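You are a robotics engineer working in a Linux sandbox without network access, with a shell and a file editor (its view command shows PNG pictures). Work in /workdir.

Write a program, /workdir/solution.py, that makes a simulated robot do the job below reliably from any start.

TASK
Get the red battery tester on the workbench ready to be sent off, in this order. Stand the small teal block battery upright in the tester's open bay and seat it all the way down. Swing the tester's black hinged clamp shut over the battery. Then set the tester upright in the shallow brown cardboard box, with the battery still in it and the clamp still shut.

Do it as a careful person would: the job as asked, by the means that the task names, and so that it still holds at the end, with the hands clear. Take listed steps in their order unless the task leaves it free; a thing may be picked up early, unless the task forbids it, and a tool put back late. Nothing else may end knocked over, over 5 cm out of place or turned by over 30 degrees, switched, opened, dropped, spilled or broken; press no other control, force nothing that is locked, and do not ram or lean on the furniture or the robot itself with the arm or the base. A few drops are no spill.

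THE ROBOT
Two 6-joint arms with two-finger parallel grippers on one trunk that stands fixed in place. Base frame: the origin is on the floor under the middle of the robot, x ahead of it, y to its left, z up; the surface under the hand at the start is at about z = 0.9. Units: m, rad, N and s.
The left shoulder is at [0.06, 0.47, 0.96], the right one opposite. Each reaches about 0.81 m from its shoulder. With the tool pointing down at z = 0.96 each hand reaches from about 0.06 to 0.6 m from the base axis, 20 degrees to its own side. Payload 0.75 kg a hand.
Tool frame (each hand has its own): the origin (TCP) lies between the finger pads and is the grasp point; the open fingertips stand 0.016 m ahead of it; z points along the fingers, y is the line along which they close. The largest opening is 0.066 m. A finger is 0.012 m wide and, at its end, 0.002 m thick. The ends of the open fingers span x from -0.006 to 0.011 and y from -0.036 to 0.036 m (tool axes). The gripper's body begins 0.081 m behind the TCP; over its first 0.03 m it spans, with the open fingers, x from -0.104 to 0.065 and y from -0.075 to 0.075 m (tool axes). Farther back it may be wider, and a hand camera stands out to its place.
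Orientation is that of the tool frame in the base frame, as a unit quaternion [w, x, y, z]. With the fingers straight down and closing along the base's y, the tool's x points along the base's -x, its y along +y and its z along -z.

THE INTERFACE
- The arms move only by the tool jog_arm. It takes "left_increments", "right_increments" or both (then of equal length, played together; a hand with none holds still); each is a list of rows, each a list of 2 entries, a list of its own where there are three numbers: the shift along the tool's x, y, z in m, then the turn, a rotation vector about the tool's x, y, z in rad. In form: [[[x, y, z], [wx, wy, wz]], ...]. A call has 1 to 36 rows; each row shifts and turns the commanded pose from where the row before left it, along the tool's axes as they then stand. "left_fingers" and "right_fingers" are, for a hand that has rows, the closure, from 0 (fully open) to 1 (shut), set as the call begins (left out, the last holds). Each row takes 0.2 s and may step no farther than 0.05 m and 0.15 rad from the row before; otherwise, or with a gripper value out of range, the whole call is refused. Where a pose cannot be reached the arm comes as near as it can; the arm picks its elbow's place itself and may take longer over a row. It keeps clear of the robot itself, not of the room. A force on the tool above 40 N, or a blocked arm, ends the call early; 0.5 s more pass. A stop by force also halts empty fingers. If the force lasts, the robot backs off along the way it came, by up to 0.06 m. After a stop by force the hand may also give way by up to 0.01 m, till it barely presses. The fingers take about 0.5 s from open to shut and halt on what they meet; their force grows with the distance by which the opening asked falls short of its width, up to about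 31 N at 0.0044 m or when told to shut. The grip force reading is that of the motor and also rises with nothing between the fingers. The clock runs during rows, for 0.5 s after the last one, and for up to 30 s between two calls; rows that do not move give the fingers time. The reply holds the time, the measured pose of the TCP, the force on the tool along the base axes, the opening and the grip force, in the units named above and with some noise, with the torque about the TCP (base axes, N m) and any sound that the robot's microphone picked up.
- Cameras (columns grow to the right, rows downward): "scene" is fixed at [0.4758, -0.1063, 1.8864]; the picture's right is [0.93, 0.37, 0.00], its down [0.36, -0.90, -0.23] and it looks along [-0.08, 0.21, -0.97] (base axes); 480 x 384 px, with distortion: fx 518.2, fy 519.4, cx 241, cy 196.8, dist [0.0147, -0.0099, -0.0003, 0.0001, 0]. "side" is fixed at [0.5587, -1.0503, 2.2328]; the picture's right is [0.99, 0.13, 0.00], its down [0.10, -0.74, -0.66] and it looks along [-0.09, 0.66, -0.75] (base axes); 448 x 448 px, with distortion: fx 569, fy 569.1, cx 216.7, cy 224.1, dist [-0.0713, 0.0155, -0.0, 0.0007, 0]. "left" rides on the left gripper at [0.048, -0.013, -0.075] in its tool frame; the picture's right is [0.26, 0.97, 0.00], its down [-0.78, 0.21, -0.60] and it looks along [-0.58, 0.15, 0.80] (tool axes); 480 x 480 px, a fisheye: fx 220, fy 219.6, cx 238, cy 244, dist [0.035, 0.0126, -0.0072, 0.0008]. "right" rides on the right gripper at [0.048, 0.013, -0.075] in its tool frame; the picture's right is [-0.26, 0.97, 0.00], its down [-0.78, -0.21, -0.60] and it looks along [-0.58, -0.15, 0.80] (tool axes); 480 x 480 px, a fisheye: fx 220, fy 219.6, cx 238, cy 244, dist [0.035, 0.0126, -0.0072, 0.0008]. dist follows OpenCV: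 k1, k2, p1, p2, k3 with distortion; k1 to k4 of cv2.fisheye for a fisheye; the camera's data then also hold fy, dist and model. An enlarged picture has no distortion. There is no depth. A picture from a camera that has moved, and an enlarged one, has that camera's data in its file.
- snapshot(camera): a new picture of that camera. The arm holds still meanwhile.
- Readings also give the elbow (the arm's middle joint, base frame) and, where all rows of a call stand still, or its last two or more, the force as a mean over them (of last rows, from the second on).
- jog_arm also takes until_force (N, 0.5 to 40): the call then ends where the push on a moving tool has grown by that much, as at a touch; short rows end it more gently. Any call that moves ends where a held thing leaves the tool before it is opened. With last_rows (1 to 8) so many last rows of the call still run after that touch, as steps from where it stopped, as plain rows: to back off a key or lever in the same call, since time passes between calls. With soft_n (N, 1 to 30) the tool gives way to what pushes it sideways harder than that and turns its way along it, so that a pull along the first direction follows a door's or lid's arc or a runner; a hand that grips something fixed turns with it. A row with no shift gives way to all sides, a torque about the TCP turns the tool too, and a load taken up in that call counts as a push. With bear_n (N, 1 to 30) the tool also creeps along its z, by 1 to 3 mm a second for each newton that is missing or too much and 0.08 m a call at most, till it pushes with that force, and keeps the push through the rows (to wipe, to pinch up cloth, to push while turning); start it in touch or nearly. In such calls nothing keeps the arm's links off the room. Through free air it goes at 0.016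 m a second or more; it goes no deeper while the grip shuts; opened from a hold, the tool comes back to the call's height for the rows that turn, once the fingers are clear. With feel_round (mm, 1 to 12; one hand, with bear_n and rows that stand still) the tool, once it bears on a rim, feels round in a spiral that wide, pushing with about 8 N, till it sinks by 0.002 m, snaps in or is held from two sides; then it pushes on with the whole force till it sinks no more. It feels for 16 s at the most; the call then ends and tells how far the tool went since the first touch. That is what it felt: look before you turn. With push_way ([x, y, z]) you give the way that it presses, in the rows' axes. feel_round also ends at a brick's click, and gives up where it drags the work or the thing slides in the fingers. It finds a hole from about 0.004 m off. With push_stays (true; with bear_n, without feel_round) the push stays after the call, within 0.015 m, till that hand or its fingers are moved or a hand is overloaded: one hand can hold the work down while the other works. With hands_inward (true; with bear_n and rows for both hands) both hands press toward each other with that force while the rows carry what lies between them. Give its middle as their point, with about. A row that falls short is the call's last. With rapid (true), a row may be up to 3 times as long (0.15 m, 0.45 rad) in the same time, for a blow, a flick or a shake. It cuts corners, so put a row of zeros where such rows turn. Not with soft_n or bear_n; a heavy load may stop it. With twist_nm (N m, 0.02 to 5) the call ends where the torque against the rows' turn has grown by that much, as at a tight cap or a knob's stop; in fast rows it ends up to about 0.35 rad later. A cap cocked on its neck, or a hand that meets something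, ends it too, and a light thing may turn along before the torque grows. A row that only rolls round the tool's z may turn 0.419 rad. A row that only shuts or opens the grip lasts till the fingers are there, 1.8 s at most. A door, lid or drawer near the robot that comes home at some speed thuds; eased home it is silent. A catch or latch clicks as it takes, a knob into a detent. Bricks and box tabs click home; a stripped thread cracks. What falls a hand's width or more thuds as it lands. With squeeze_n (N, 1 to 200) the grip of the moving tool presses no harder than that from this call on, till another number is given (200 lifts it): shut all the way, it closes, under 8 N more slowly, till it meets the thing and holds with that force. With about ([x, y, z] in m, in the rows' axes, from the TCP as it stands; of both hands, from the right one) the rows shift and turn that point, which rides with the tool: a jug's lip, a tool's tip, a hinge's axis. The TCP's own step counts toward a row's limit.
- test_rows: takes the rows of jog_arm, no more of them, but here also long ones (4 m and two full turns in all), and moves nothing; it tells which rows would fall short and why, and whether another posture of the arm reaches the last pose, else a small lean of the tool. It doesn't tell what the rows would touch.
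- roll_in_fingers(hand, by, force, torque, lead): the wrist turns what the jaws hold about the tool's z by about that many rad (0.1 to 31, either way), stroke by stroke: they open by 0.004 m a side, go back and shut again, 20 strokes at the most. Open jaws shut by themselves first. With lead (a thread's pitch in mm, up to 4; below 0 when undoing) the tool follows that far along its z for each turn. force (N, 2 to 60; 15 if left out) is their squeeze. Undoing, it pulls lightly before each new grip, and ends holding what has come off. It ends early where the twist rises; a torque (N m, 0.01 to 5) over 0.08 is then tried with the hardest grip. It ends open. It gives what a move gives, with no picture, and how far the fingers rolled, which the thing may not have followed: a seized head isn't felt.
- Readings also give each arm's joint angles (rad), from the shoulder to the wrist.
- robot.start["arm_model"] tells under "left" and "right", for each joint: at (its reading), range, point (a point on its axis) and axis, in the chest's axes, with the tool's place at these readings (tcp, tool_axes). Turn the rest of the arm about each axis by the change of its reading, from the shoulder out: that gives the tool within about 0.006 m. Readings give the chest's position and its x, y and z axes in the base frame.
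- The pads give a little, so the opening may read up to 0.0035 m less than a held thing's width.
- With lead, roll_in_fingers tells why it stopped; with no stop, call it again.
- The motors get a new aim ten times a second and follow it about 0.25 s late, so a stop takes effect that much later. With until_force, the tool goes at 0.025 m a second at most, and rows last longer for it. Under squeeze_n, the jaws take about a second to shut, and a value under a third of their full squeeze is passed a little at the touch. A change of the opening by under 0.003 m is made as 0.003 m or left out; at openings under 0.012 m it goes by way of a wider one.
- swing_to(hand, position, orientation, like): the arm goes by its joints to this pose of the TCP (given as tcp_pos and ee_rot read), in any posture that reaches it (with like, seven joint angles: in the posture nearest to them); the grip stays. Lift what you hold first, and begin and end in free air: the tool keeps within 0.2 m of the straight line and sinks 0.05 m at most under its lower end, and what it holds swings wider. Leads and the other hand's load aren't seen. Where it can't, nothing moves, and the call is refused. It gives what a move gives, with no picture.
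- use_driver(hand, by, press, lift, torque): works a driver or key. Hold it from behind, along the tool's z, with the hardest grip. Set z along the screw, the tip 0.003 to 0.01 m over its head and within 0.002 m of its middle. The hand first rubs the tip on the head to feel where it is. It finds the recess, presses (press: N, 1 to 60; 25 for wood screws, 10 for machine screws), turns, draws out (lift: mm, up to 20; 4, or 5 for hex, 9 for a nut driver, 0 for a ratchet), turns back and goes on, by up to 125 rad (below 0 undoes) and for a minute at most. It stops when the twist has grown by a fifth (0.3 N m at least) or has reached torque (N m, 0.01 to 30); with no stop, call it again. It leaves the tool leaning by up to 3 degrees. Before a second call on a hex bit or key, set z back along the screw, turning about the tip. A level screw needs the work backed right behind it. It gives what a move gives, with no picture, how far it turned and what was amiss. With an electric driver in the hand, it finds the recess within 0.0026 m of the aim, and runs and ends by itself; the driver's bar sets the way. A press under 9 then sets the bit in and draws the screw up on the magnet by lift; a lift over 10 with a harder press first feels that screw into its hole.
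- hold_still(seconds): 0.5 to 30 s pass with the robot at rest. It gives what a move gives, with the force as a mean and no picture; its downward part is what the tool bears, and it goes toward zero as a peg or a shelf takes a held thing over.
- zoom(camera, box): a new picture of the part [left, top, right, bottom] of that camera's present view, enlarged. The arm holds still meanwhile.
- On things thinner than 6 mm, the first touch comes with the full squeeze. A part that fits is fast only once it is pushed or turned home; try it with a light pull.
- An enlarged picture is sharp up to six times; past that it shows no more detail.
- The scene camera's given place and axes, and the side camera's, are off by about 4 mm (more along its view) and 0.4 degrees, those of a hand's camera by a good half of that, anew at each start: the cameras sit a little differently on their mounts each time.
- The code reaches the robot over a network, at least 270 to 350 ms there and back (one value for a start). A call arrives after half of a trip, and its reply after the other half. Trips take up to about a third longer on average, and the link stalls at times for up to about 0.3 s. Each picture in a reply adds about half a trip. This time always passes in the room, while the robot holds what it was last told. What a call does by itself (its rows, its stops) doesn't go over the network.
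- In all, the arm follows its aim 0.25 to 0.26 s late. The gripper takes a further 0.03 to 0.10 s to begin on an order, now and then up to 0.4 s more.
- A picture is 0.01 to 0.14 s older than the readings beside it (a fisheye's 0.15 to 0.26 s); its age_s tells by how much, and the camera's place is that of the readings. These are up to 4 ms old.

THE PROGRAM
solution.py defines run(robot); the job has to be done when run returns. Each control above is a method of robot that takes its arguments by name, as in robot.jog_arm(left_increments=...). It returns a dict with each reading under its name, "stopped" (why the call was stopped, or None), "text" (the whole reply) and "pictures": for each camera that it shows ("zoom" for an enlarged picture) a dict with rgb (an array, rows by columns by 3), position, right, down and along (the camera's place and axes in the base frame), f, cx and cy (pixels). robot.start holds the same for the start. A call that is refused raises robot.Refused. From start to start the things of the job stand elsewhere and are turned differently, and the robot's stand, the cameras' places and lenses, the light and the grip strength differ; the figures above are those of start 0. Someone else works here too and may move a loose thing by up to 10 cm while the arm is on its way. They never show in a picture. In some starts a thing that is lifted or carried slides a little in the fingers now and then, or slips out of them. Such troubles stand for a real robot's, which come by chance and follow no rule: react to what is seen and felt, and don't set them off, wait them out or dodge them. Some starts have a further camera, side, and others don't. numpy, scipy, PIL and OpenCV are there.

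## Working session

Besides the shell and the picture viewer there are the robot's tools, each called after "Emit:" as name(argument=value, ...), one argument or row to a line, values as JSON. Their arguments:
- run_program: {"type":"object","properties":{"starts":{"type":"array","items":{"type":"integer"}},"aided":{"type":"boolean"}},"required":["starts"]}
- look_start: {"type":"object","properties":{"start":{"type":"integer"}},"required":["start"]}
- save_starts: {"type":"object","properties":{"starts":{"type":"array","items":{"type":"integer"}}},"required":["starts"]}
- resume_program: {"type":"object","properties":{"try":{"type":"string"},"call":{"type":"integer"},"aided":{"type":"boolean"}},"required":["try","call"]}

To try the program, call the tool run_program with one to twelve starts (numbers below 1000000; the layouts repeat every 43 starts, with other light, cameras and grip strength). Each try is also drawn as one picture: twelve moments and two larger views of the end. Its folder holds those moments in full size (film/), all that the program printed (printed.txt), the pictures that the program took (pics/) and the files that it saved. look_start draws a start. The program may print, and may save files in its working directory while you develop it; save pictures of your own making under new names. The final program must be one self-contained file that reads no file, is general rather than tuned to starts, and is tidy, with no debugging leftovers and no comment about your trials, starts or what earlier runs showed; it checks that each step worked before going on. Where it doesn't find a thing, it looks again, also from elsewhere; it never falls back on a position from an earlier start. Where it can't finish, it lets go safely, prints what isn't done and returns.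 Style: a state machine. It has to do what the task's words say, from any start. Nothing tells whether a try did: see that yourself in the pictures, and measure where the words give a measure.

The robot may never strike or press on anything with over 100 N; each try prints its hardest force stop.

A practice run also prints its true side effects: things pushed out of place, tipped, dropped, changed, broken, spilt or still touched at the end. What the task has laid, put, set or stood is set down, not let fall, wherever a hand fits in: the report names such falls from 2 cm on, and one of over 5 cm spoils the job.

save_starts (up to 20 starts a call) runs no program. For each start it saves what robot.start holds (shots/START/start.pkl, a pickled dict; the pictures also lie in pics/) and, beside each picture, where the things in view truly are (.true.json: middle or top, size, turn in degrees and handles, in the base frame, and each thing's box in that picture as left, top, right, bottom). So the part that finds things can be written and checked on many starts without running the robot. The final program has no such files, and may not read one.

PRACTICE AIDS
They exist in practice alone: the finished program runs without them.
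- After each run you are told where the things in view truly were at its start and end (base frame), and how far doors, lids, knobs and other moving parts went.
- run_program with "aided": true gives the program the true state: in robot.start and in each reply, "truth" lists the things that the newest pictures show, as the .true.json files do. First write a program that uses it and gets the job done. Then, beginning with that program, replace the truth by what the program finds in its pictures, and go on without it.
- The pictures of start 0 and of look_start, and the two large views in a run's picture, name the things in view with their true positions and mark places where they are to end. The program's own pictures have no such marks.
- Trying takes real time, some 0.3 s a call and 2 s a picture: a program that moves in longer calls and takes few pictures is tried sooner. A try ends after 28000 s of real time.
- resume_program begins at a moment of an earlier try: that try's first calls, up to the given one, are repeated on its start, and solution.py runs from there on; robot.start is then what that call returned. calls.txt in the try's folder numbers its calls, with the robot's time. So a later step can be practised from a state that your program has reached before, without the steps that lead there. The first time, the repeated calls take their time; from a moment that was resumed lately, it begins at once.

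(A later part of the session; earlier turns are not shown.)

```bash
cd /workdir; cat src/b_pic.py
```

```text
# ---------------------------------------------------------------- pictures

class Picture:
    """One picture with its lens; place is the camera's pose in the base frame as far as it is known."""

    def __init__(self, data):
        self.rgb = np.asarray(data["rgb"]).astype(np.float32)
        self.focus = np.array([data["f"], data.get("fy", data["f"])], float)
        self.centre = np.array([data["cx"], data["cy"]], float)
        self.fisheye = data.get("model") == "fisheye"
        self.dist = np.array(data.get("dist", np.zeros(5)), float)
        axes = np.array([data["right"], data["down"], data["along"]], float).T
        self.place = pose(Rotation.from_matrix(axes).as_matrix(), data["position"])
        self.size = np.array(self.rgb.shape[1::-1])
        self.smooth = cv2.GaussianBlur(self.rgb, (0, 0), 0.8)
        self.clear = np.ones(self.rgb.shape[:2], np.uint8)
        self.on_hand = False

    def project(self, points):
        """Pixels of points given in the camera's frame."""
        k = self.dist
        if self.fisheye:
            radius = np.linalg.norm(points[..., :2], axis=-1, keepdims=True) + 1e-12
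            angle = np.minimum(np.arctan2(radius, points[..., 2:]), 1.6)
            plane = points[..., :2] / radius * angle * np.polyval([*k[3::-1], 1], angle ** 2)
        else:
            plane = points[..., :2] / np.maximum(points[..., 2:], 1e-3)
            square = np.minimum((plane ** 2).sum(-1, keepdims=True), 1.5)
            plane = plane * (1 + k[0] * square + k[1] * square ** 2)
        return plane * self.focus + self.centre

    def pixels(self, points):
        """Pixels of points given in the base frame."""
        return self.project(apply(inverse(self.place), points))

    def sample(self, image, pixels, outside=0.0):
        return map_coordinates(image, [pixels[..., 1], pixels[..., 0]], order=1, cval=outside)

    def cover(self, points, margin=0, mask=None):
        """Marks the convex hull of these points of the camera's frame as hiding what is behind."""
        hull = cv2.convexHull(np.clip(self.project(points), -5000, 5000).astype(np.int32))
        mask = self.clear if mask is None else mask
        cv2.fillConvexPoly(mask, hull, 0)
        if margin:
            cv2.polylines(mask, [hull], True, 0, 2 * margin)

    def cover_fingers(self, mount, opening):
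        self.on_hand = True
        for finger in apply(inverse(mount), finger_slices(opening)):
            for near, far in zip(finger[:-1], finger[1:]):
                self.cover(np.vstack([near, far]), int(0.02 * self.focus[0]))

    def top_view(self, image, middle, half, cell, z):
        """The image laid on the level plane at height z; rows follow y and columns x."""
        steps = np.arange(-round(half / cell), round(half / cell) + 1) * cell
        x, y = np.meshgrid(middle[0] + steps, middle[1] + steps)
        where = self.pixels(np.stack([x, y, np.full_like(x, z)], -1)).astype(np.float32)
        return cv2.remap(image.astype(np.float32), where[..., 0], where[..., 1], cv2.INTER_LINEAR), x, y

    def chroma(self):
        """Green against red and blue against green; neither changes much with the light."""
        r, g, b = np.moveaxis(np.log(self.smooth + 6), -1, 0)
        return g - r, b - g

    def red(self):
        green, blue = self.chroma()
        return (green < -0.7) & (blue > 0.45 * green - 0.1)

    def teal(self):
        green, blue = self.chroma()
        return (green > 0.15) & (blue < np.minimum(0.06, 0.6 * green - 0.24))

    def brown(self):
        green, blue = self.chroma()
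        return (green > -0.62) & (green < -0.1) & (blue < -0.27)

    def blackness(self):
        green, blue = self.chroma()
        return np.clip((green + blue + 0.95) / 0.5, 0, 1) * (green < 0.3) * (self.smooth.max(-1) < 110)

    def darkness(self):
        return -25 * np.log(self.smooth[..., :2].sum(-1) + 20)

    def channels(self):
        """Pictures in which the case, battery, display, rim, lamps, clamp and fingers stand out."""
        r, g, b = np.moveaxis(self.smooth, -1, 0)
        near_teal = cv2.dilate(self.teal.astype(np.uint8), np.ones((9, 9))) > 0
        teal = np.where(near_teal, np.minimum(g - r - 0.8 * np.maximum(b - g, 0), 35), np.nan)
        grey = 25 * np.minimum(sum(self.chroma()), 0)
        return [np.minimum(r - 1.5 * g, 50), teal, g - 0.3 * r, b, grey, grey + 0.6 * self.darkness(), -r / 2]


RED, TEAL, PALE, SILVER, GREY, BLACK, DARK = range(7)
WORK_MIDDLE = (0.55, 0.17)


# ---------------------------------------------------------------- fitting shapes to edges
# An edge sample is a row: point, direction of the edge, outward direction, channel.

def edge_samples(start, along, length, outward, channel, spacing):
    count = max(2, int(length / spacing))
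    points = start + np.outer((np.arange(count) + 0.5) / count * length, along)
    return np.c_[points, np.tile(np.r_[along, outward, channel], (count, 1))]


def outline(cuboid, radius, eye, channel, spacing=3 * MM, glances=(0.0,)):
    """The outline of a cuboid with rounded edges as seen from eye.

    A glossy face loses its colour when it is seen at less than some glancing angle, whose sine lies among
    the glances; only the edges are given that bound the colour at all of them.
    """
    low, high = grown(cuboid, -radius)
    rows = [np.zeros((0, 10))]
    for a, side_b, side_c, turn in itertools.product(range(3), (-1, 1), (-1, 1), (-1, 1)):
        b, c = (a + 1) % 3, (a + 2) % 3
        start = np.where(EYE[b] * side_b + EYE[c] * side_c > 0, high, low)
        ray = (start - eye) * (1 - EYE[a])
        length = np.hypot(np.linalg.norm(ray), (low[a] + high[a]) / 2 - eye[a])
        ratios = np.minimum((radius + length * np.array(glances)) / (np.linalg.norm(ray) + 1e-9), 1)[:, None]
        normals = turn * np.cross(EYE[a], unit(ray)) * np.sqrt(1 - ratios ** 2) - unit(ray) * ratios
        if (normals[:, [b, c]] * [side_b, side_c] > 0).all():
            rows.append(edge_samples(start + normals[0] * radius, EYE[a], high[a] - low[a], normals[0], channel,
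                                     spacing))
    return np.vstack(rows)


def top_edges(cuboid, channel, way=1, spacing=2 * MM):
    rows = []
    for a, side in itertools.product((0, 1), (0, 1)):
        start = cuboid[1].copy()
        start[a], start[1 - a] = cuboid[0, a] + MM, cuboid[side, 1 - a]
        length = cuboid[1, a] - cuboid[0, a] - 2 * MM
        rows.append(edge_samples(start, EYE[a], length, EYE[1 - a] * (2 * side - 1) * way, channel, spacing))
    return np.vstack(rows)


def round_edges(cuboid, eye, channel):
    """The outline, seen from eye, of the upright cylinder that fills the cuboid."""
    middle, outward = cuboid.mean(0), rot(np.outer(np.arange(16) * np.pi / 8, UP))[:, 0]
    points = middle + outward * (cuboid[1] - middle)
    points[:, 2] = np.where(dot(eye - points, outward) > 0, *cuboid[:, 2])
    return np.c_[points, np.cross(UP, outward), outward, np.full(16, channel)]


def crosses(points, ends, solids):
    """Which of the segments from points to ends pass through one of the solids."""
    hit = np.zeros(len(points), bool)
    for T, (low, high) in solids:
        starts = apply(inverse(T), points)
        rays = apply(inverse(T), ends) - starts + 1e-12
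        a, b = (low - starts) / rays, (high - starts) / rays
        enter, leave = np.minimum(a, b).max(1), np.maximum(a, b).min(1)
        hit |= (leave > np.maximum(enter, 2 * MM / np.linalg.norm(rays, axis=1))) & (enter < 1)
    return hit


def unhidden(rows, eye, in_front, behind=()):
    points = rows[:, :3]
    return rows[~crosses(points, eye, in_front) & ~crosses(points, 2 * points - eye, behind)]


def clamp_edges(eye, angle):
    T = clamp_frame(angle)
    eye, rows = apply(inverse(T), eye), []
    for part, other, radius in ((CLAMP_PLATE, CLAMP_TAB, MM), (CLAMP_TAB, CLAMP_PLATE, 2 * MM)):
        rows.append(unhidden(outline(part, radius, eye, BLACK), eye, [(HERE, other)], [(HERE, other)]))
    rows = np.vstack(rows)
    return np.c_[apply(T, rows[:, :3]), rows[:, 3:6] @ T[:3, :3].T, rows[:, 6:9] @ T[:3, :3].T, rows[:, 9]]


def tester_edges(eye, clamp=None, loaded=False):
    post, collar, button = ([(HERE, part)] for part in (POST, grown(COLLAR, -0.4 * MM), BUTTON))
    edges = unhidden(np.vstack([
        unhidden(outline(CASE, 5 * MM, eye, RED), eye, (), post + collar + button),
        unhidden(outline(POST, 0.5 * MM, eye, RED), eye, (), [(HERE, grown(CASE, MM))] + collar),
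        unhidden(top_edges(DISPLAY, PALE), eye, post + collar),
        unhidden(np.vstack([top_edges(COLLAR, SILVER), top_edges(BAY, SILVER, -1)]), eye, post),
        unhidden(np.vstack([round_edges(part, eye, GREY) for part in (BUTTON, *LAMPS)]), eye, post + collar)]),
        eye, [(HERE, BATTERY + SEAT)] * loaded)
    if clamp is None:
        return edges
    grey = [(HERE, part) for part in [COLLAR, DISPLAY, BUTTON] + [BATTERY + SEAT] * loaded]
    return np.vstack([unhidden(edges, eye, clamp_solids(clamp)), unhidden(clamp_edges(eye, clamp), eye, post, grey)])


def battery_edges(eye):
    terminals = [(HERE, grown(part, 0.5 * MM)) for part in TERMINALS]
    return unhidden(outline(BATTERY, 1.5 * MM, eye, TEAL, 1.5 * MM, (0.14, 0.3)), eye, terminals)


def finger_edges(opening):
    """The fingertips' outline as the hand's camera sees it, in the tool's frame."""
    rows = []
    for side in (-1, 1):
        line = (FINGER_OUTLINE + [0, opening / 2, 0]) * [1, side, 1]
        for a, b, outward, spacing in zip(line, line[1:], ([1, 0, 0.5], UP, [-1, 0, 0.5]), (2, 0.8, 2)):
            rows.append(edge_samples(a + 1.5 * MM * unit(b - a), unit(b - a), np.linalg.norm(b - a) - 3 * MM,
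                                     outward, DARK, spacing * MM))
    return np.vstack(rows)


def match_edges(picture, seen, edges, reach):
    """Looks across each visible edge for the step in its channel: edges, pixels, normals, strengths."""
    at = picture.project(apply(seen, edges[:, :3]))
    keep = picture.sample(picture.clear, at) > 0.5
    edges, at = edges[keep], at[keep]
    along = unit(picture.project(apply(seen, edges[:, :3] + 1e-4 * edges[:, 3:6])) - at)
    outward = picture.project(apply(seen, edges[:, :3] + 1e-4 * edges[:, 6:9])) - at
    normal = np.c_[-along[:, 1], along[:, 0]]
    normal *= np.sign((normal * outward).sum(1))[:, None]
    step = max(0.5, reach / 30)
    offsets = np.arange(-reach - 2 * step, reach + 2.01 * step, step)
    grid = (at[:, None, None] + normal[:, None, None] * offsets[:, None, None]
            + along[:, None, None] * np.array([[-1.5], [0], [1.5]]))
    profile = np.zeros(grid.shape[:2])
    for index, channel in enumerate(picture.channels):
        own = edges[:, 9] == index
        profile[own] = picture.sample(channel, grid[own], np.nan).mean(2)
    outermost = edges[:, 9] <= TEAL
    profile[outermost] = np.fmax.accumulate(profile[outermost, ::-1], 1)[:, ::-1]
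    offsets = offsets[1:-1]
    drop = np.nan_to_num(profile[:, :-2] - profile[:, 2:])
    best = np.argmax(drop * np.exp(-0.5 * (offsets / reach) ** 2), 1)
    strength = drop[np.arange(len(edges)), best]
    weight = np.clip(drop - 0.6 * strength[:, None], 0, None) * (abs(offsets - offsets[best, None]) <= 5 * step)
    found = (weight * offsets).sum(1) / (weight.sum(1) + 1e-9)
    return edges, at + normal * found[:, None], normal, strength


class Fit:
    """A shape's pose in the camera's frame, with the number and share of its visible edges that agree."""

    def __init__(self, picture, start, edges_from, spread, reaches=(12, 8, 5, 3, 3), pivot=np.zeros(3)):
        self.picture, self.share, self.count, self.worth = picture, 0.0, 0, 0.0
        self.seen = start
        state = np.zeros(6)

        def moved(x):
            return start @ pose(rot(x[3:]), x[:3] + pivot - rot(x[3:]) @ pivot)

        for reach in reaches:
            edges = edges_from(inverse(self.seen)[:3, 3])
            edges, found, normal, strength = match_edges(picture, self.seen, edges, reach)
            usable = strength > 2.5
            if usable.sum() < 12:
                self.share, self.count = 0.0, 0
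                return

            def miss(x):
                return ((picture.project(apply(moved(x), edges[:, :3])) - found) * normal).sum(1)

            for _ in range(4):
                residual = miss(state)
                slope = np.array([miss(state + d) - residual for d in np.eye(6) * 1e-5]).T / 1e-5
                weight = usable / (1 + (residual / (reach / 5)) ** 2) / max(4.0, reach)
                normal_matrix = slope.T @ (slope * weight[:, None]) + np.diag(spread ** -2.0)
                state = state - np.linalg.solve(normal_matrix, slope.T @ (weight * residual) + state / spread ** 2)
            self.seen = moved(state)
            agree = usable & (abs(miss(state)) < 0.43 * reach)
            self.share, self.count = agree.mean(), agree.sum()
        self.worth = self.share * min(self.count / 40, 1)

    @property
    def pose(self):
        return self.picture.place @ self.seen


def best_fit(fits, enough):
    """The best of these fits, which are tried only until one is worth enough."""
    best = None
    for fit in fits:
        if best is None or fit.worth > best.worth:
            best = fit
            if fit.worth > enough:
                break
    return best


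def fit_mount(picture, mount, opening):
    """Corrects the camera's given place on the hand by where it sees the fingertips."""
    fit = Fit(picture, inverse(mount), lambda eye: finger_edges(opening), np.repeat([2.3 * MM, 0.23 * DEG], 3),
              (12, 9, 7, 5, 3, 2, 2), mount[:3, 3])
    return inverse(fit.seen) if fit.share > 0.55 else mount


def spread_for(picture):
    """How far a thing that stands on the bench may seem to be off a first guess in this picture."""
    if picture.on_hand:
        return np.array([20 * MM, 20 * MM, 15 * MM, 5 * DEG, 5 * DEG, 10 * DEG])
    return np.array([20 * MM, 20 * MM, 2 * MM, 0.5 * DEG, 0.5 * DEG, 10 * DEG])


def blobs(mask, x, y, cell):
    """Area and middle of each patch of a mask over a top view, largest first."""
    count, labels = cv2.connectedComponents(mask.astype(np.uint8))
    found = [((labels == i).sum() * cell ** 2, np.array([x[labels == i].mean(), y[labels == i].mean()]))
             for i in range(1, count)]
    return sorted(found, key=lambda item: -item[0])


def match_silhouette(picture, mask, middle, parts, level, yaws, half, cell, scales=(0.92, 1.0, 1.08)):
    """Slides the shape's parts, each painted with its value, over the top view; gives the best poses."""
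    evidence = np.where(mask, 1.0, -1.0) * picture.clear
    view, x, y = picture.top_view(evidence, middle, 1.6 * half, cell, BENCH + level)
    eye = picture.place[:3, 3] - [*middle, BENCH]
    size, found = round(half / cell), []
    for yaw, scale in itertools.product(yaws, scales if picture.on_hand else (1.0,)):
        canvas = np.zeros((2 * size + 1, 2 * size + 1), np.float32)
        for points, value in parts:
            points = points @ rot_z(yaw).T
            flat = eye[:2] + (points[:, :2] - eye[:2]) * (eye[2] - level) / np.maximum(eye[2] - points[:, 2:], 0.02)
            hull = cv2.convexHull(np.round((flat * scale / cell + size) * 16).astype(np.int32))
            cv2.fillConvexPoly(canvas, hull, value, shift=4)
        score = cv2.matchTemplate(view, canvas, cv2.TM_CCORR)
        row, column = np.add(np.unravel_index(score.argmax(), score.shape), size)
        spot = np.array([x[row, column], y[row, column], BENCH + level])
        spot = picture.place[:3, 3] + (spot - picture.place[:3, 3]) / scale
        found.append((score.max() / abs(canvas).sum(), flat_pose(*spot[:2], yaw, spot[2] - level)))
    return [T for _, T in sorted(found, key=lambda item: -item[0])]


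def reaches_for(picture, point, most, least=0.0):
    """Ever narrower search widths in pixels, between what these lengths measure at the point."""
    scale = picture.focus[0] / np.linalg.norm(point - picture.place[:3, 3])
    first, last = np.maximum([most * scale, least * scale], 3)
    return np.r_[np.geomspace(first, last, 7), last]


def fit_tester(picture, guess, clamp=None, loaded=False, off=7 * MM):
    return Fit(picture, inverse(picture.place) @ guess, lambda eye: tester_edges(eye, clamp, loaded),
               spread_for(picture), reaches_for(picture, guess[:3, 3], off, 1.8 * MM))


def refit_tester(picture, guess, clamp, loaded):
    """Fits the tester about where it is expected: first by its red outline, from a few starts if need be."""
    def red_edges(eye):
        edges = tester_edges(eye, clamp, loaded)
        return edges[edges[:, 9] == RED]

    def fits():
        for nudge in np.array([[0, 0, 0], [1, 0, 0], [-1, 0, 0], [0, 1, 0], [0, -1, 0]]) * 5 * DEG:
            seen = pose(rot(nudge)) @ inverse(picture.place) @ guess
            rough = Fit(picture, seen, red_edges, spread_for(picture) * [1, 1, 1, 0.4, 0.4, 0.5],
                        reaches_for(picture, guess[:3, 3], 25 * MM, 4 * MM))
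            yield fit_tester(picture, rough.pose, clamp, loaded, 5 * MM)
            yield fit_tester(picture, picture.place @ seen, clamp, loaded, 11 * MM)

    return best_fit(fits(), 0.8)


def silhouette(picture, seen, solids):
    """The pixels that these solids fill when their frame has this pose in the camera's."""
    mask = np.ones_like(picture.clear)
    for T, cuboid in solids:
        picture.cover(apply(seen @ T, corners(cuboid)), mask=mask)
    return mask == 0


def battery_fit(picture, guess, spread, pivot):
    """Fits the battery's edges; the fit's worth is mostly how well the picture's teal then fills its shape."""
    fit = Fit(picture, inverse(picture.place) @ guess, battery_edges, spread,
              reaches_for(picture, guess[:3, 3], 9 * MM), pivot)
    eye = inverse(fit.seen)[:3, 3] - BATTERY.mean(0)
    axis = np.argmax((abs(eye) - np.ptp(BATTERY, axis=0) / 2) / np.ptp(BATTERY, axis=0))
    face = grown(BATTERY, -MM)
    face[:, axis] = BATTERY[int(eye[axis] > 0), axis]
    front, whole, near = (silhouette(picture, fit.seen, [(HERE, part)]) & (picture.clear > 0)
                          for part in (face, BATTERY, grown(BATTERY, 15 * MM)))
    speck, letter = (np.ones((int(size * picture.focus[0] / np.linalg.norm(eye)) | 1,) * 2) for size in (0.0012, 0.013))
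    teal = cv2.morphologyEx(picture.teal.astype(np.uint8), cv2.MORPH_OPEN, speck)
    filled = (cv2.morphologyEx(teal * whole, cv2.MORPH_CLOSE, letter) > 0) & whole
    fit.worth = 0.8 * filled.sum() / ((filled | front | (teal > 0) & near).sum() + 50) + 0.2 * fit.share
    return fit


def fit_battery(picture, guess, spread=(15, 15, 6, 2, 2, 5)):
    """spread tells how far the guess may be off, in millimetres and degrees along the bench's axes."""
    spread = np.abs(np.reshape(spread, (2, 3)) @ abs(guess[:3, :3])) * [[MM], [DEG]]
    return battery_fit(picture, guess, spread.ravel(), BATTERY.mean(0))


def slides(T, tool):
    """Poses that a held thing may have come to by sliding down and turning between the pads."""
    return [shifted(tool @ pose(rot([0, turn * DEG, 0])) @ inverse(tool) @ T, -drop * MM * UP)
            for drop in (0, 6, 12) for turn in (0, -12, 12)]


def fit_held_battery(picture, guess, tool):
    """The pads leave the battery free only to slide and turn in their plane, and mostly it does neither."""
    def fit(T, slide, turn):
        across = abs(tool[:3, 1] @ T[:3, :3])
        spread = np.r_[(slide + (3 - slide) * across) * MM, (0.7 + (turn - 0.7) * across) * DEG]
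        return battery_fit(picture, T, spread, apply(inverse(T), tool[:3, 3]))

    picture.clear[:] = 1
    still = fit(guess, 1.0, 0.5)
    moved = [fit(shifted(guess, -drop * MM * UP), 4, 4) for drop in (0, 7, 14)]
    return max([still] + moved, key=lambda found: found.worth + 0.025 * (found is still)
               - np.dot(gap_between(found.pose, guess), (2, 0.15)))


# ---------------------------------------------------------------- finding the things

def on_bench(x, y):
    return (x > 0.28) & (x < 0.83) & (y < 0.6)


def search_tester(picture, clamp=None, loaded=False):
    """Finds the tester anywhere on the bench in this picture; gives its best fit, or None."""
    view, x, y = picture.top_view(picture.red() * picture.clear, WORK_MIDDLE, 0.5, 3 * MM, BENCH + CASE[1, 2])
    mask = cv2.morphologyEx((view > 0.5).astype(np.uint8), cv2.MORPH_CLOSE, np.ones((5, 5)))
    patches = blobs(mask * on_bench(x, y), x, y, 3 * MM)
    if not patches or patches[0][0] < 15e-4:
        return None
    ring = corners(CASE + [[-0.012, -0.012, 0], [0.012, 0.012, 0]])
    parts = [(ring, -0.5), (corners(CASE), 0.5), (corners(DISPLAY), -1.5), (corners(BUTTON), -1.5),
             (corners(COLLAR)[1::2], -0.7), (corners(POST), 0.7)]
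    guesses = match_silhouette(picture, picture.red(), patches[0][1], parts, CASE[1, 2],
                               np.arange(0, 360, 6) * DEG, 0.12, 2 * MM)
    other = next(T for T in guesses if abs(wrap(yaw_of(T) - yaw_of(guesses[0]))) > 30 * DEG)
    return max((fit_tester(picture, T, clamp, loaded, 11 * MM) for T in guesses[:4] + [other]), key=lambda fit: fit.share)


def clamp_angle(picture, seen):
    """The angle at which the clamp covers the most black, and how black it is then.

    Its spring throws the clamp open or shut, so the angles between count for less.
    """
    black, rated = picture.blackness(), []
    known = (picture.clear > 0) & ~silhouette(picture, seen, [(HERE, BUTTON)])
    for angle in np.arange(0, 117, 1.5) * DEG:
        shape = silhouette(picture, seen, clamp_solids(angle)) & known
        if apply(inverse(seen @ clamp_frame(angle)), np.zeros(3))[2] < 0:
            shape &= ~silhouette(picture, seen, [(clamp_frame(angle), CLAMP_CONTACTS)])
        weight = 0.5 if 40 * DEG < angle < 90 * DEG else 1.0
        rated.append((weight * (black[shape] - 0.5).sum(), angle, black[shape].sum() / (shape.sum() + 30)))
    return max(rated)[1:]


def battery_is_seated(picture, seen, clamp):
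    """Whether the battery stands upright on the floor of the bay of the tester that is seen in this pose."""
    seat = shifted(HERE, SEAT)
    for solid in [(HERE, part) for part in walls(COLLAR, BAY) + [POST]] + clamp_solids(clamp):
        if crosses(apply(seat, corners(BATTERY)), inverse(seen)[:3, 3], [solid]).any():
            picture.cover(apply(seen @ solid[0], corners(solid[1])), 1)
    fit = fit_battery(picture, picture.place @ seen @ seat, (3, 3, 6, 5, 5, 8))
    standing = inverse(seen @ seat) @ fit.seen
    return bool(fit.worth > 0.55 and np.linalg.norm(standing[:3, 3]) < 8 * MM and lean_of(standing) < 12 * DEG)


def battery_spots(pictures):
    """The places on the bench that look most like the battery, the likeliest first."""
    score, cell = 0.0, 3 * MM
    for picture in pictures:
        view, x, y = picture.top_view(picture.teal * picture.clear, WORK_MIDDLE, 0.45, cell, BENCH + 24 * MM)
        score = score + np.clip(cv2.GaussianBlur(view, (0, 0), 4) - 2 * cv2.GaussianBlur(view, (0, 0), 14), 0, 0.3)
    score = cv2.GaussianBlur(score, (0, 0), 3) * on_bench(x, y)
    peaks = (score == cv2.dilate(score, np.ones((17, 17)))) & (score > 0.02)
    return np.c_[x[peaks], y[peaks]][np.argsort(-score[peaks])]


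def search_battery(picture, middle, floors):
    """Finds the battery near this place in a close picture, standing or lying; gives its best fit."""
    mask = cv2.morphologyEx(picture.teal.astype(np.uint8), cv2.MORPH_CLOSE, np.ones((25, 25)))
    fits = []
    for rest, floor in itertools.product(BATTERY_RESTS, floors):
        rest = shifted(rest, floor * UP)
        parts = [(apply(rest, corners(grown(BATTERY, 5 * MM))), -0.5), (apply(rest, corners(BATTERY)), 1.0)]
        guesses = match_silhouette(picture, mask, middle, parts, floor + 15 * MM, np.arange(0, 180, 7.5) * DEG,
                                   0.07, MM, (1.0,))
        other = next(T for T in guesses if abs(wrap(yaw_of(T) - yaw_of(guesses[0]), np.pi)) > 30 * DEG)
        fits += [fit_battery(picture, T @ rest) for T in (guesses[0], other)]
    fits.sort(key=lambda fit: -fit.worth)
    if fits[0].worth > 0.88:
        return fits[0]
    askew = [fit_battery(picture, fit.pose, (15, 15, 15, 20, 20, 20)) for fit in fits[:4]]
    return max(fits + askew, key=lambda fit: fit.worth - 0.04 * (fit in askew))


def marked_way_round(fit):
    """Of the four poses that share the battery's outline, the one that its marks agree with, and its lead."""
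    picture, middle = fit.picture, BATTERY.mean(0)
    red, teal, brown = (mask.astype(np.float32) for mask in (picture.red(), picture.teal, picture.brown()))
    label = np.array(list(itertools.product(*(np.linspace(*PLUS_LABEL[:, a], n) for a, n in enumerate((6, 2, 6))))))
    circle = rot(np.outer(np.arange(16) * np.pi / 8, UP))[:, 0]
    found = []
    for turn in (np.zeros(3), *(np.pi * EYE)):
        seen = fit.seen @ pose(rot(turn), middle - rot(turn) @ middle)

        def share(mask, points):
            shown = unhidden(points, inverse(seen)[:3, 3], [(HERE, grown(BATTERY, -0.1 * MM))])
            at = picture.project(apply(seen, shown))
            return (picture.sample(mask, at) * picture.sample(picture.clear, at)).sum() / len(points)

        metal = [[share(1 - np.maximum(teal, brown), TERMINALS[0].mean(0) * [side, 1, 1] + MM * UP + radius * MM * circle)
                  for radius in (1.5, 3.4)] for side in (1, -1)]
        found.append((3 * share(red, label) + (metal[0][0] + metal[1][0] + metal[1][1] - metal[0][1]) / 2, seen))
    found.sort(key=lambda item: -item[0])
    return picture.place @ found[0][1], found[0][0] - found[1][0]


def search_box(pictures, last=None):
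    """Finds the box by the sharp lines of its rim and foot with plain brown inside; gives its pose and score.

    Given its last pose, the search keeps to the neighbourhood, and another place has to match plainly better.
    """
    cell, middle, layers = 2.5 * MM, np.array([0.55, -0.05]), 0.0
    for picture, level in itertools.product(pictures, (BOX[1, 2], BOX_FLOOR)):
        def view(image):
            return picture.top_view(image, middle, 0.52, cell, BENCH + level)[0]

        known = cv2.erode(view(picture.clear), np.ones((7, 7)))
        brown = view(picture.brown())
        dark = view(picture.darkness())
        fine = dark - cv2.GaussianBlur(dark, (0, 0), 2.0)
        slope = cv2.Sobel(fine, -1, 1, 0) / 4 + 1j * cv2.Sobel(fine, -1, 0, 1) / 4
        lines = slope ** 2 / (abs(slope) ** 2 + 4) * known * cv2.blur(brown, (5, 5)) * (1.0 if level > 0.03 else 0.6)
        plain = known * brown * (0.25 - np.minimum(abs(cv2.GaussianBlur(dark, (0, 0), 1.5)
                                                       - cv2.GaussianBlur(dark, (0, 0), 6)) / 3, 0.6))
        layers = layers + np.dstack([lines.real, lines.imag, plain]).astype(np.float32)
    size, (long, short) = len(layers), np.round(BOX[1, :2] / cell - 0.6).astype(int)
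    layers = cv2.GaussianBlur(layers, (0, 0), 1.0) / len(pictures)
    grid = (np.dstack(np.meshgrid(np.arange(long, size - long), np.arange(short, size - short))) - size // 2) * cell
    best, found = -np.inf, None
    for yaw in np.arange(180) * DEG if last is None else yaw_of(last) + np.arange(-16, 17) * DEG:
        turned = cv2.warpAffine(layers, cv2.getRotationMatrix2D((size // 2, size // 2), yaw / DEG, 1), (size, size))
        across = turned[..., 0] * np.cos(2 * yaw) + turned[..., 1] * np.sin(2 * yaw)
        ends = cv2.blur(np.maximum(across, 0), (1, 2 * short + 1))
        sides = cv2.blur(np.maximum(-across, 0), (2 * long + 1, 1))
        score = sum(np.roll(ends, way * long, 1) + np.roll(sides, way * short, 0) for way in (-1, 1)) / 4
        score = (score + cv2.blur(turned[..., 2], (2 * long - 15, 2 * short - 15)))[short:-short, long:-long]
        spots = middle + grid.reshape(-1, 2) @ rot_z(yaw)[:2, :2].T
        score = score.ravel()
        if last is not None:
            away = np.linalg.norm(spots - last[:2, 3], axis=1)
            score -= 0.06 * (away > 0.03) + (away > 0.13)
        if score.max() > best:
            best, found = score.max(), flat_pose(*spots[score.argmax()], yaw)
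    return found, best


def find_obstacles(pictures, known):
    """Upright blocks around whatever else stands on the bench: what is not brown from any side."""
    cell, masks = 4 * MM, []
    for picture in pictures:
        clear = picture.clear.copy()
        for T, cuboid in known:
            picture.cover(apply(inverse(picture.place) @ T, corners(grown(cuboid, 6 * MM))), mask=clear)
        masks.append((clear, cv2.erode((picture.brown() * clear).astype(np.uint8), np.ones((3, 3)))))
    height, standing = 0.0, True
    for level in np.arange(1, 11) * 0.012:
        views = [[picture.top_view(mask, WORK_MIDDLE, 0.45, cell, BENCH + level) for mask in pair]
                 for picture, pair in zip(pictures, masks)]
        x, y = views[0][0][1:]
        clear, brown = (np.sum([view[index][0] > 0.5 for view in views], 0) for index in (0, 1))
        standing = standing & (clear >= 2) & (brown == 0) & on_bench(x - 0.04, y + 0.06) & on_bench(x, y)
        height = height + 0.012 * standing
    solids = []
    for low, high in ((0.02, 0.036), (0.04, 0.06), (0.065, 0.084), (0.09, 0.12)):
        count, labels = cv2.connectedComponents((height > low).astype(np.uint8))
        for own in (labels == index for index in range(1, count)):
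            if own.sum() >= 6:
                middle, size, angle = cv2.minAreaRect(np.c_[x[own], y[own]].astype(np.float32))
                top = np.array([*(np.array(size) / 2 + cell), min(height[own].max(), high) + 0.006])
                solids.append((flat_pose(*middle, angle * DEG), np.array([top * [-1, -1, 0], top])))
    return solids
```

```bash
cd /workdir; cat src/c_arm.py
```

```text
# ---------------------------------------------------------------- the arm

class Trouble(Exception):
    """A step did not work."""


class Reach:
    """Closed-form joint angles of the left arm, elbow up, for telling what it reaches."""

    def __init__(self, start):
        model = start["arm_model"]["left"]
        chest = pose(np.array(start["chest axes"], float).T, start["chest position"])
        self.shoulder, elbow, wrist, tcp = apply(chest, [model["point"][i] for i in (1, 3, 5)] + [model["tcp"]])
        self.upper, self.lower, self.hand = np.linalg.norm([elbow - self.shoulder, wrist - elbow, tcp - wrist], axis=1)
        used = [0, 1, 3, 4, 5, 6]
        self.limits = np.array(model["range"], float)[used]
        self.limits[3] = np.clip(self.limits[3], -1.6, 1.6)
        self.limits[4, 0] = 0.25
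        self.zero = np.zeros(6)
        now = self.joints(chest @ pose(np.array(model["tool_axes"], float).T, model["tcp"]))[0]
        self.zero[1:3] = (np.array(model["at"], float)[used] - now)[1:3]

    def bearing(self, point):
        return np.arctan2(point[..., 1] - self.shoulder[1], point[..., 0] - self.shoulder[0])

    def distance(self, point):
        return np.linalg.norm(point[..., :2] - self.shoulder[:2], axis=-1)

    def joints(self, T):
        """Joint angles for one or many poses, and how much farther the wrist could go from the shoulder."""
        x, y, z, tcp = np.moveaxis(T[..., :3, :], -1, 0)
        wrist = tcp - self.hand * z
        bearing, out, high = self.bearing(wrist), self.distance(wrist), wrist[..., 2] - self.shoulder[2]
        span, a, b = np.hypot(out, high), self.upper, self.lower
        bend = np.arccos(np.clip((span ** 2 - a ** 2 - b ** 2) / (2 * a * b), -1, 1))
        rise = np.arctan2(high, out) + np.arctan2(b * np.sin(bend), a + b * np.cos(bend))
        c, s = np.cos(bearing), np.sin(bearing)
        forearm = np.stack([c * np.cos(rise - bend), s * np.cos(rise - bend), np.sin(rise - bend)], -1)
        level, axis = np.stack([-s, c, 0 * c], -1), unit(np.cross(forearm, z))
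        twist = np.arctan2(dot(np.cross(axis, level), forearm), dot(level, axis))
        pitch = np.arccos(np.clip(dot(forearm, z), -1, 1))
        roll = np.arctan2(-dot(axis, x), dot(axis, y))
        return np.stack([-bearing, -rise, bend, twist, pitch, roll], -1) + self.zero, a + b - span

    def tool(self, angles):
        """The tool's pose at one or many sets of joint angles."""
        swing, drop, bend, twist, pitch, roll = (angles - self.zero).T
        upper = rot_z(-swing) @ rot_about(1, drop)
        lower = upper @ rot_about(1, bend)
        axes = lower @ rot_about(0, -twist) @ rot_about(1, pitch + np.pi / 2) @ rot_z(-roll)
        return pose(axes, self.shoulder + self.upper * upper[..., 0] + self.lower * lower[..., 0]
                    + self.hand * axes[..., 2])

    def stretch(self, angles):
        bend, a, b = np.maximum(angles[..., 2] - self.zero[2], 0), self.upper, self.lower
        return a + b - np.sqrt(a ** 2 + b ** 2 + 2 * a * b * np.cos(bend))

    def path(self, A, B, step, turn):
        """Poses on a straight line from A to B; the tool rolls the way round that its joint allows."""
        flip = np.diag([-1.0, 1.0, -1.0])
        ends = np.array([np.r_[T[:3, 3], Rotation.from_matrix(T[:3, :3] @ flip).as_euler("ZXY")] for T in (A, B)])
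        roll = self.joints(B)[0][5] - self.joints(A)[0][5] + self.bearing(B[:3, 3]) - self.bearing(A[:3, 3])
        change = ends[1] - ends[0]
        change[3] = roll + wrap(change[3] - roll)
        count = int(max(np.linalg.norm(change[:3]) / step, np.linalg.norm(change[3:]) / turn)) + 1
        states = ends[0] + np.outer(np.arange(1, count + 1) / count, change)
        axes = Rotation.from_euler("ZXY", states[:, 3:]).as_matrix() @ flip
        return [pose(matrix, state[:3]) for matrix, state in zip(axes, states)]


class Calibration:
    """Estimates by how much the joints read wrong, from all that the hand's camera has shown of the tester.

    The tester stands level at a known height, and in the same place throughout each of its stays. Two further
    unknowns shift the arm's frame onto that of the scene camera. What is left over at the newest sighting is
    kept as a small lean and rise.
    """

    SPREAD = np.r_[np.array([1.5, 1.5, 2, 3, 4, 4]) * DEG, 8 * MM, 8 * MM]
    NOISE = np.array([3.5 * MM, 3.5 * MM, 0.6 * DEG, 2 * MM, 0.7 * DEG, 0.7 * DEG])

    def __init__(self, reach):
        self.reach, self.errors = reach, np.zeros(8)
        self.lean, self.rise = EYE, 0.0
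        self.stays, self.anchors = [[]], {}

    def modelled(self, angles, errors):
        return shifted(self.reach.tool(angles + errors[:6]), [*errors[6:], 0])

    def true_pose(self, reading):
        T = self.modelled(self.reach.joints(reading)[0], self.errors)
        return pose(self.lean @ T[:3, :3], T[:3, 3] + self.rise * UP)

    def read_angles(self, T):
        """What the joints read at one or many true poses, and how much farther the arm could then stretch."""
        angles, stretch = self.reach.joints(pose(self.lean.T @ T[..., :3, :3],
                                                 T[..., :3, 3] - [*self.errors[6:], self.rise]))
        angles = angles - self.errors[:6]
        return angles, np.where(stretch > 0, self.reach.stretch(angles), stretch)

    def misses(self, errors):
        misses = [errors / self.SPREAD]
        for index, stay in enumerate(self.stays):
            if stay:
                angles, in_hand, floors = map(np.array, zip(*stay))
                T = self.modelled(angles, errors) @ in_hand
                first = self.anchors.get(index, T[0])
                spots = np.c_[T[:, :2, 3] - first[:2, 3], wrap(yaw_of(T) - yaw_of(first))]
                spots -= spots.mean(0) * (index not in self.anchors)
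                misses.append((np.c_[spots, T[:, 2, 3] - floors, T[:, :2, 2]] / self.NOISE).ravel())
        return np.concatenate(misses)

    def begin_stay(self):
        self.stays.append([])

    def note(self, reading, in_hand, floor, anchor=None):
        """Takes in the tester's pose in the tool's frame, and perhaps the pose that the scene camera gives it."""
        angles, stay = self.reach.joints(reading)[0], self.stays[-1]
        if stay and abs(stay[-1][0] - angles).max() < 0.1:
            stay.pop()
        stay.append((angles, in_hand, floor))
        if anchor is not None:
            self.anchors[len(self.stays) - 1] = anchor
        self.errors = least_squares(self.misses, self.errors, x_scale=self.SPREAD, loss="soft_l1", f_scale=1.5).x
        tool = self.modelled(angles, self.errors)
        self.lean = rot(np.cross(tool[:3, :3] @ in_hand[:3, 2], UP))
        self.rise = floor - tool[2, 3] - (self.lean @ tool[:3, :3] @ in_hand[:3, 3])[2]


class Hand:
    """The left hand. Its poses are true ones: the readings with the errors that its camera has shown."""

    SLACK = np.array([0.004, 0.035, 0.016, 0.003, 0.006, 0.004])

    def __init__(self, robot):
        self.robot, self.reply = robot, robot.start
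        self.reach = Reach(robot.start)
        self.calibration = Calibration(self.reach)
        self.aim, self.side = self.reading, np.full(6, 0.5)
        self.lens = Picture(robot.start["pictures"]["left"])
        self.mount = fit_mount(self.lens, inverse(self.reading) @ self.lens.place, self.opening)

    @property
    def reading(self):
        w, x, y, z = self.reply["left_ee_rot"]
        return pose(Rotation.from_quat([x, y, z, w]).as_matrix(), self.reply["left_tcp_pos"])

    @property
    def pose(self):
        return self.calibration.true_pose(self.reading)

    @property
    def opening(self):
        return self.reply["left_opening"]

    def room(self, T):
        """How much is left before a limit, in metres; a joint counts with 0.15 m for each radian."""
        angles, stretch = self.calibration.read_angles(T)
        spare = np.minimum(angles - self.reach.limits[:, 0], self.reach.limits[:, 1] - angles)
        return np.minimum(stretch, 0.15 * spare.min(-1))

    def update_place(self, picture):
        """Gives a picture of the hand's camera its place as it is now known."""
        picture.place = self.calibration.true_pose(picture.reading) @ self.mount
        return picture

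    def play(self, aims, opening=None, **options):
        """Sends the commanded pose through these poses, given as the motors read them."""
        if opening is not None:
            options["left_fingers"] = float(np.clip(1 - opening / WIDEST, 0, 1))
        rows = []
        for T in aims:
            distance, angle = gap_between(self.aim, T)
            count = int(max(distance / 0.048, angle / 0.145)) + 1
            for part in self.reach.path(self.aim, T, distance / (count - 0.01), 1) if count > 1 else [T]:
                step, self.aim = inverse(self.aim) @ part, part
                rows.append([step[:3, 3].tolist(), rot_vector(step[:3, :3]).tolist()])
        for first in range(0, len(rows), 36):
            self.reply = self.robot.jog_arm(left_increments=rows[first:first + 36], **options)
            if self.reply["stopped"] or "out of reach" in self.reply["text"]:
                reason = self.reply["stopped"] or "out of reach"
                self.regain_aim()
                raise Trouble(f"the arm stopped short ({reason})")

    def regain_aim(self):
        """A stop leaves the commanded pose unknown; a swing to where the hand already is sets it anew."""
        now, above = self.reply, shifted(self.reading, 6 * MM * UP)
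        self.aim, self.side = self.reading, np.full(6, 0.5)
        with contextlib.suppress(self.robot.Refused):
            self.reply = self.robot.swing_to(hand="left", position=above[:3, 3].tolist(),
                                             orientation=list(now["left_ee_rot"]), like=list(now["left_joint angles"]))
            self.aim = above

    def move(self, *targets, step=0.03, opening=None):
        """Goes through the targets in straight lines and eases to a halt.

        Friction makes each joint trail its aim, so the aim jumps across that slack where a joint turns back.
        """
        poses = [self.pose]
        for T in targets:
            poses += self.reach.path(poses[-1], T, step, 0.11)
        if gap_between(*poses[-2:])[0] > 6 * MM:
            last = self.reach.path(*poses[-2:], gap_between(*poses[-2:])[0] / 5.99, 1)
            poses[-1:] = last[2], last[4], last[-1]
        wanted, stretch = self.calibration.read_angles(np.array(poses))
        if stretch.min() < min(3 * MM, stretch[0] - MM):
            raise Trouble("the pose is out of the arm's reach")
        lead = self.reach.joints(self.aim)[0] - wanted[0] - self.side * self.SLACK
        aims = []
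        for before, angles in zip(wanted, wanted[1:]):
            self.side = np.clip(self.side + (angles - before) / 0.004, 0, 1)
            aims.append(self.reach.tool(angles + lead + self.side * self.SLACK))
        self.play(aims, opening)

    def is_at(self, target, within, in_height=None):
        """Whether the hand is at the target; unless told otherwise it may be off twice as far in height."""
        miss = (self.pose - target)[:3, 3] / [within, within, in_height or 2 * within]
        return max(np.hypot(*miss[:2]), abs(miss[2])) < 1 and gap_between(self.pose, target)[1] < 1.2 * DEG + 5 * within

    def settle(self, target, within=1.5 * MM, tries=5, in_height=None):
        for _ in range(tries):
            if self.is_at(target, within, in_height):
                break
            self.move(target, step=0.01)
        return self.is_at(target, 2 * within)

    def grip(self, opening):
        self.play([self.aim] * 4, opening)

    def squeeze(self, force):
        self.play([self.aim] * 8, 0.0, squeeze_n=force)

    def frame_around(self, points):
        """The part of the fisheye's view that holds these points, kept off its rim where it enlarges badly."""
        at = self.lens.project(apply(inverse(self.pose @ self.mount), points)) - self.lens.centre
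        half = np.clip(np.ptp(at, axis=0).max() / 2 + 10, 45, 140)
        box = np.clip((at.min(0) + at.max(0)) / 2, -170, 170) + [[-half], [half]]
        far = abs(box).max(0)
        far *= min(1, 230 / np.linalg.norm(far))
        return (np.clip(box, -far, far) + self.lens.centre).astype(int).ravel().tolist()

    def look(self, points=None):
        """A picture from the hand's camera: the whole view, or enlarged around these points."""
        if points is None:
            data = self.robot.snapshot(camera="left")["pictures"]["left"]
        else:
            data = self.robot.zoom(camera="left", box=self.frame_around(points))["pictures"]["zoom"]
        picture = Picture(data)
        picture.reading = self.reading
        picture.cover_fingers(self.mount, self.opening)
        return self.update_place(picture)
```

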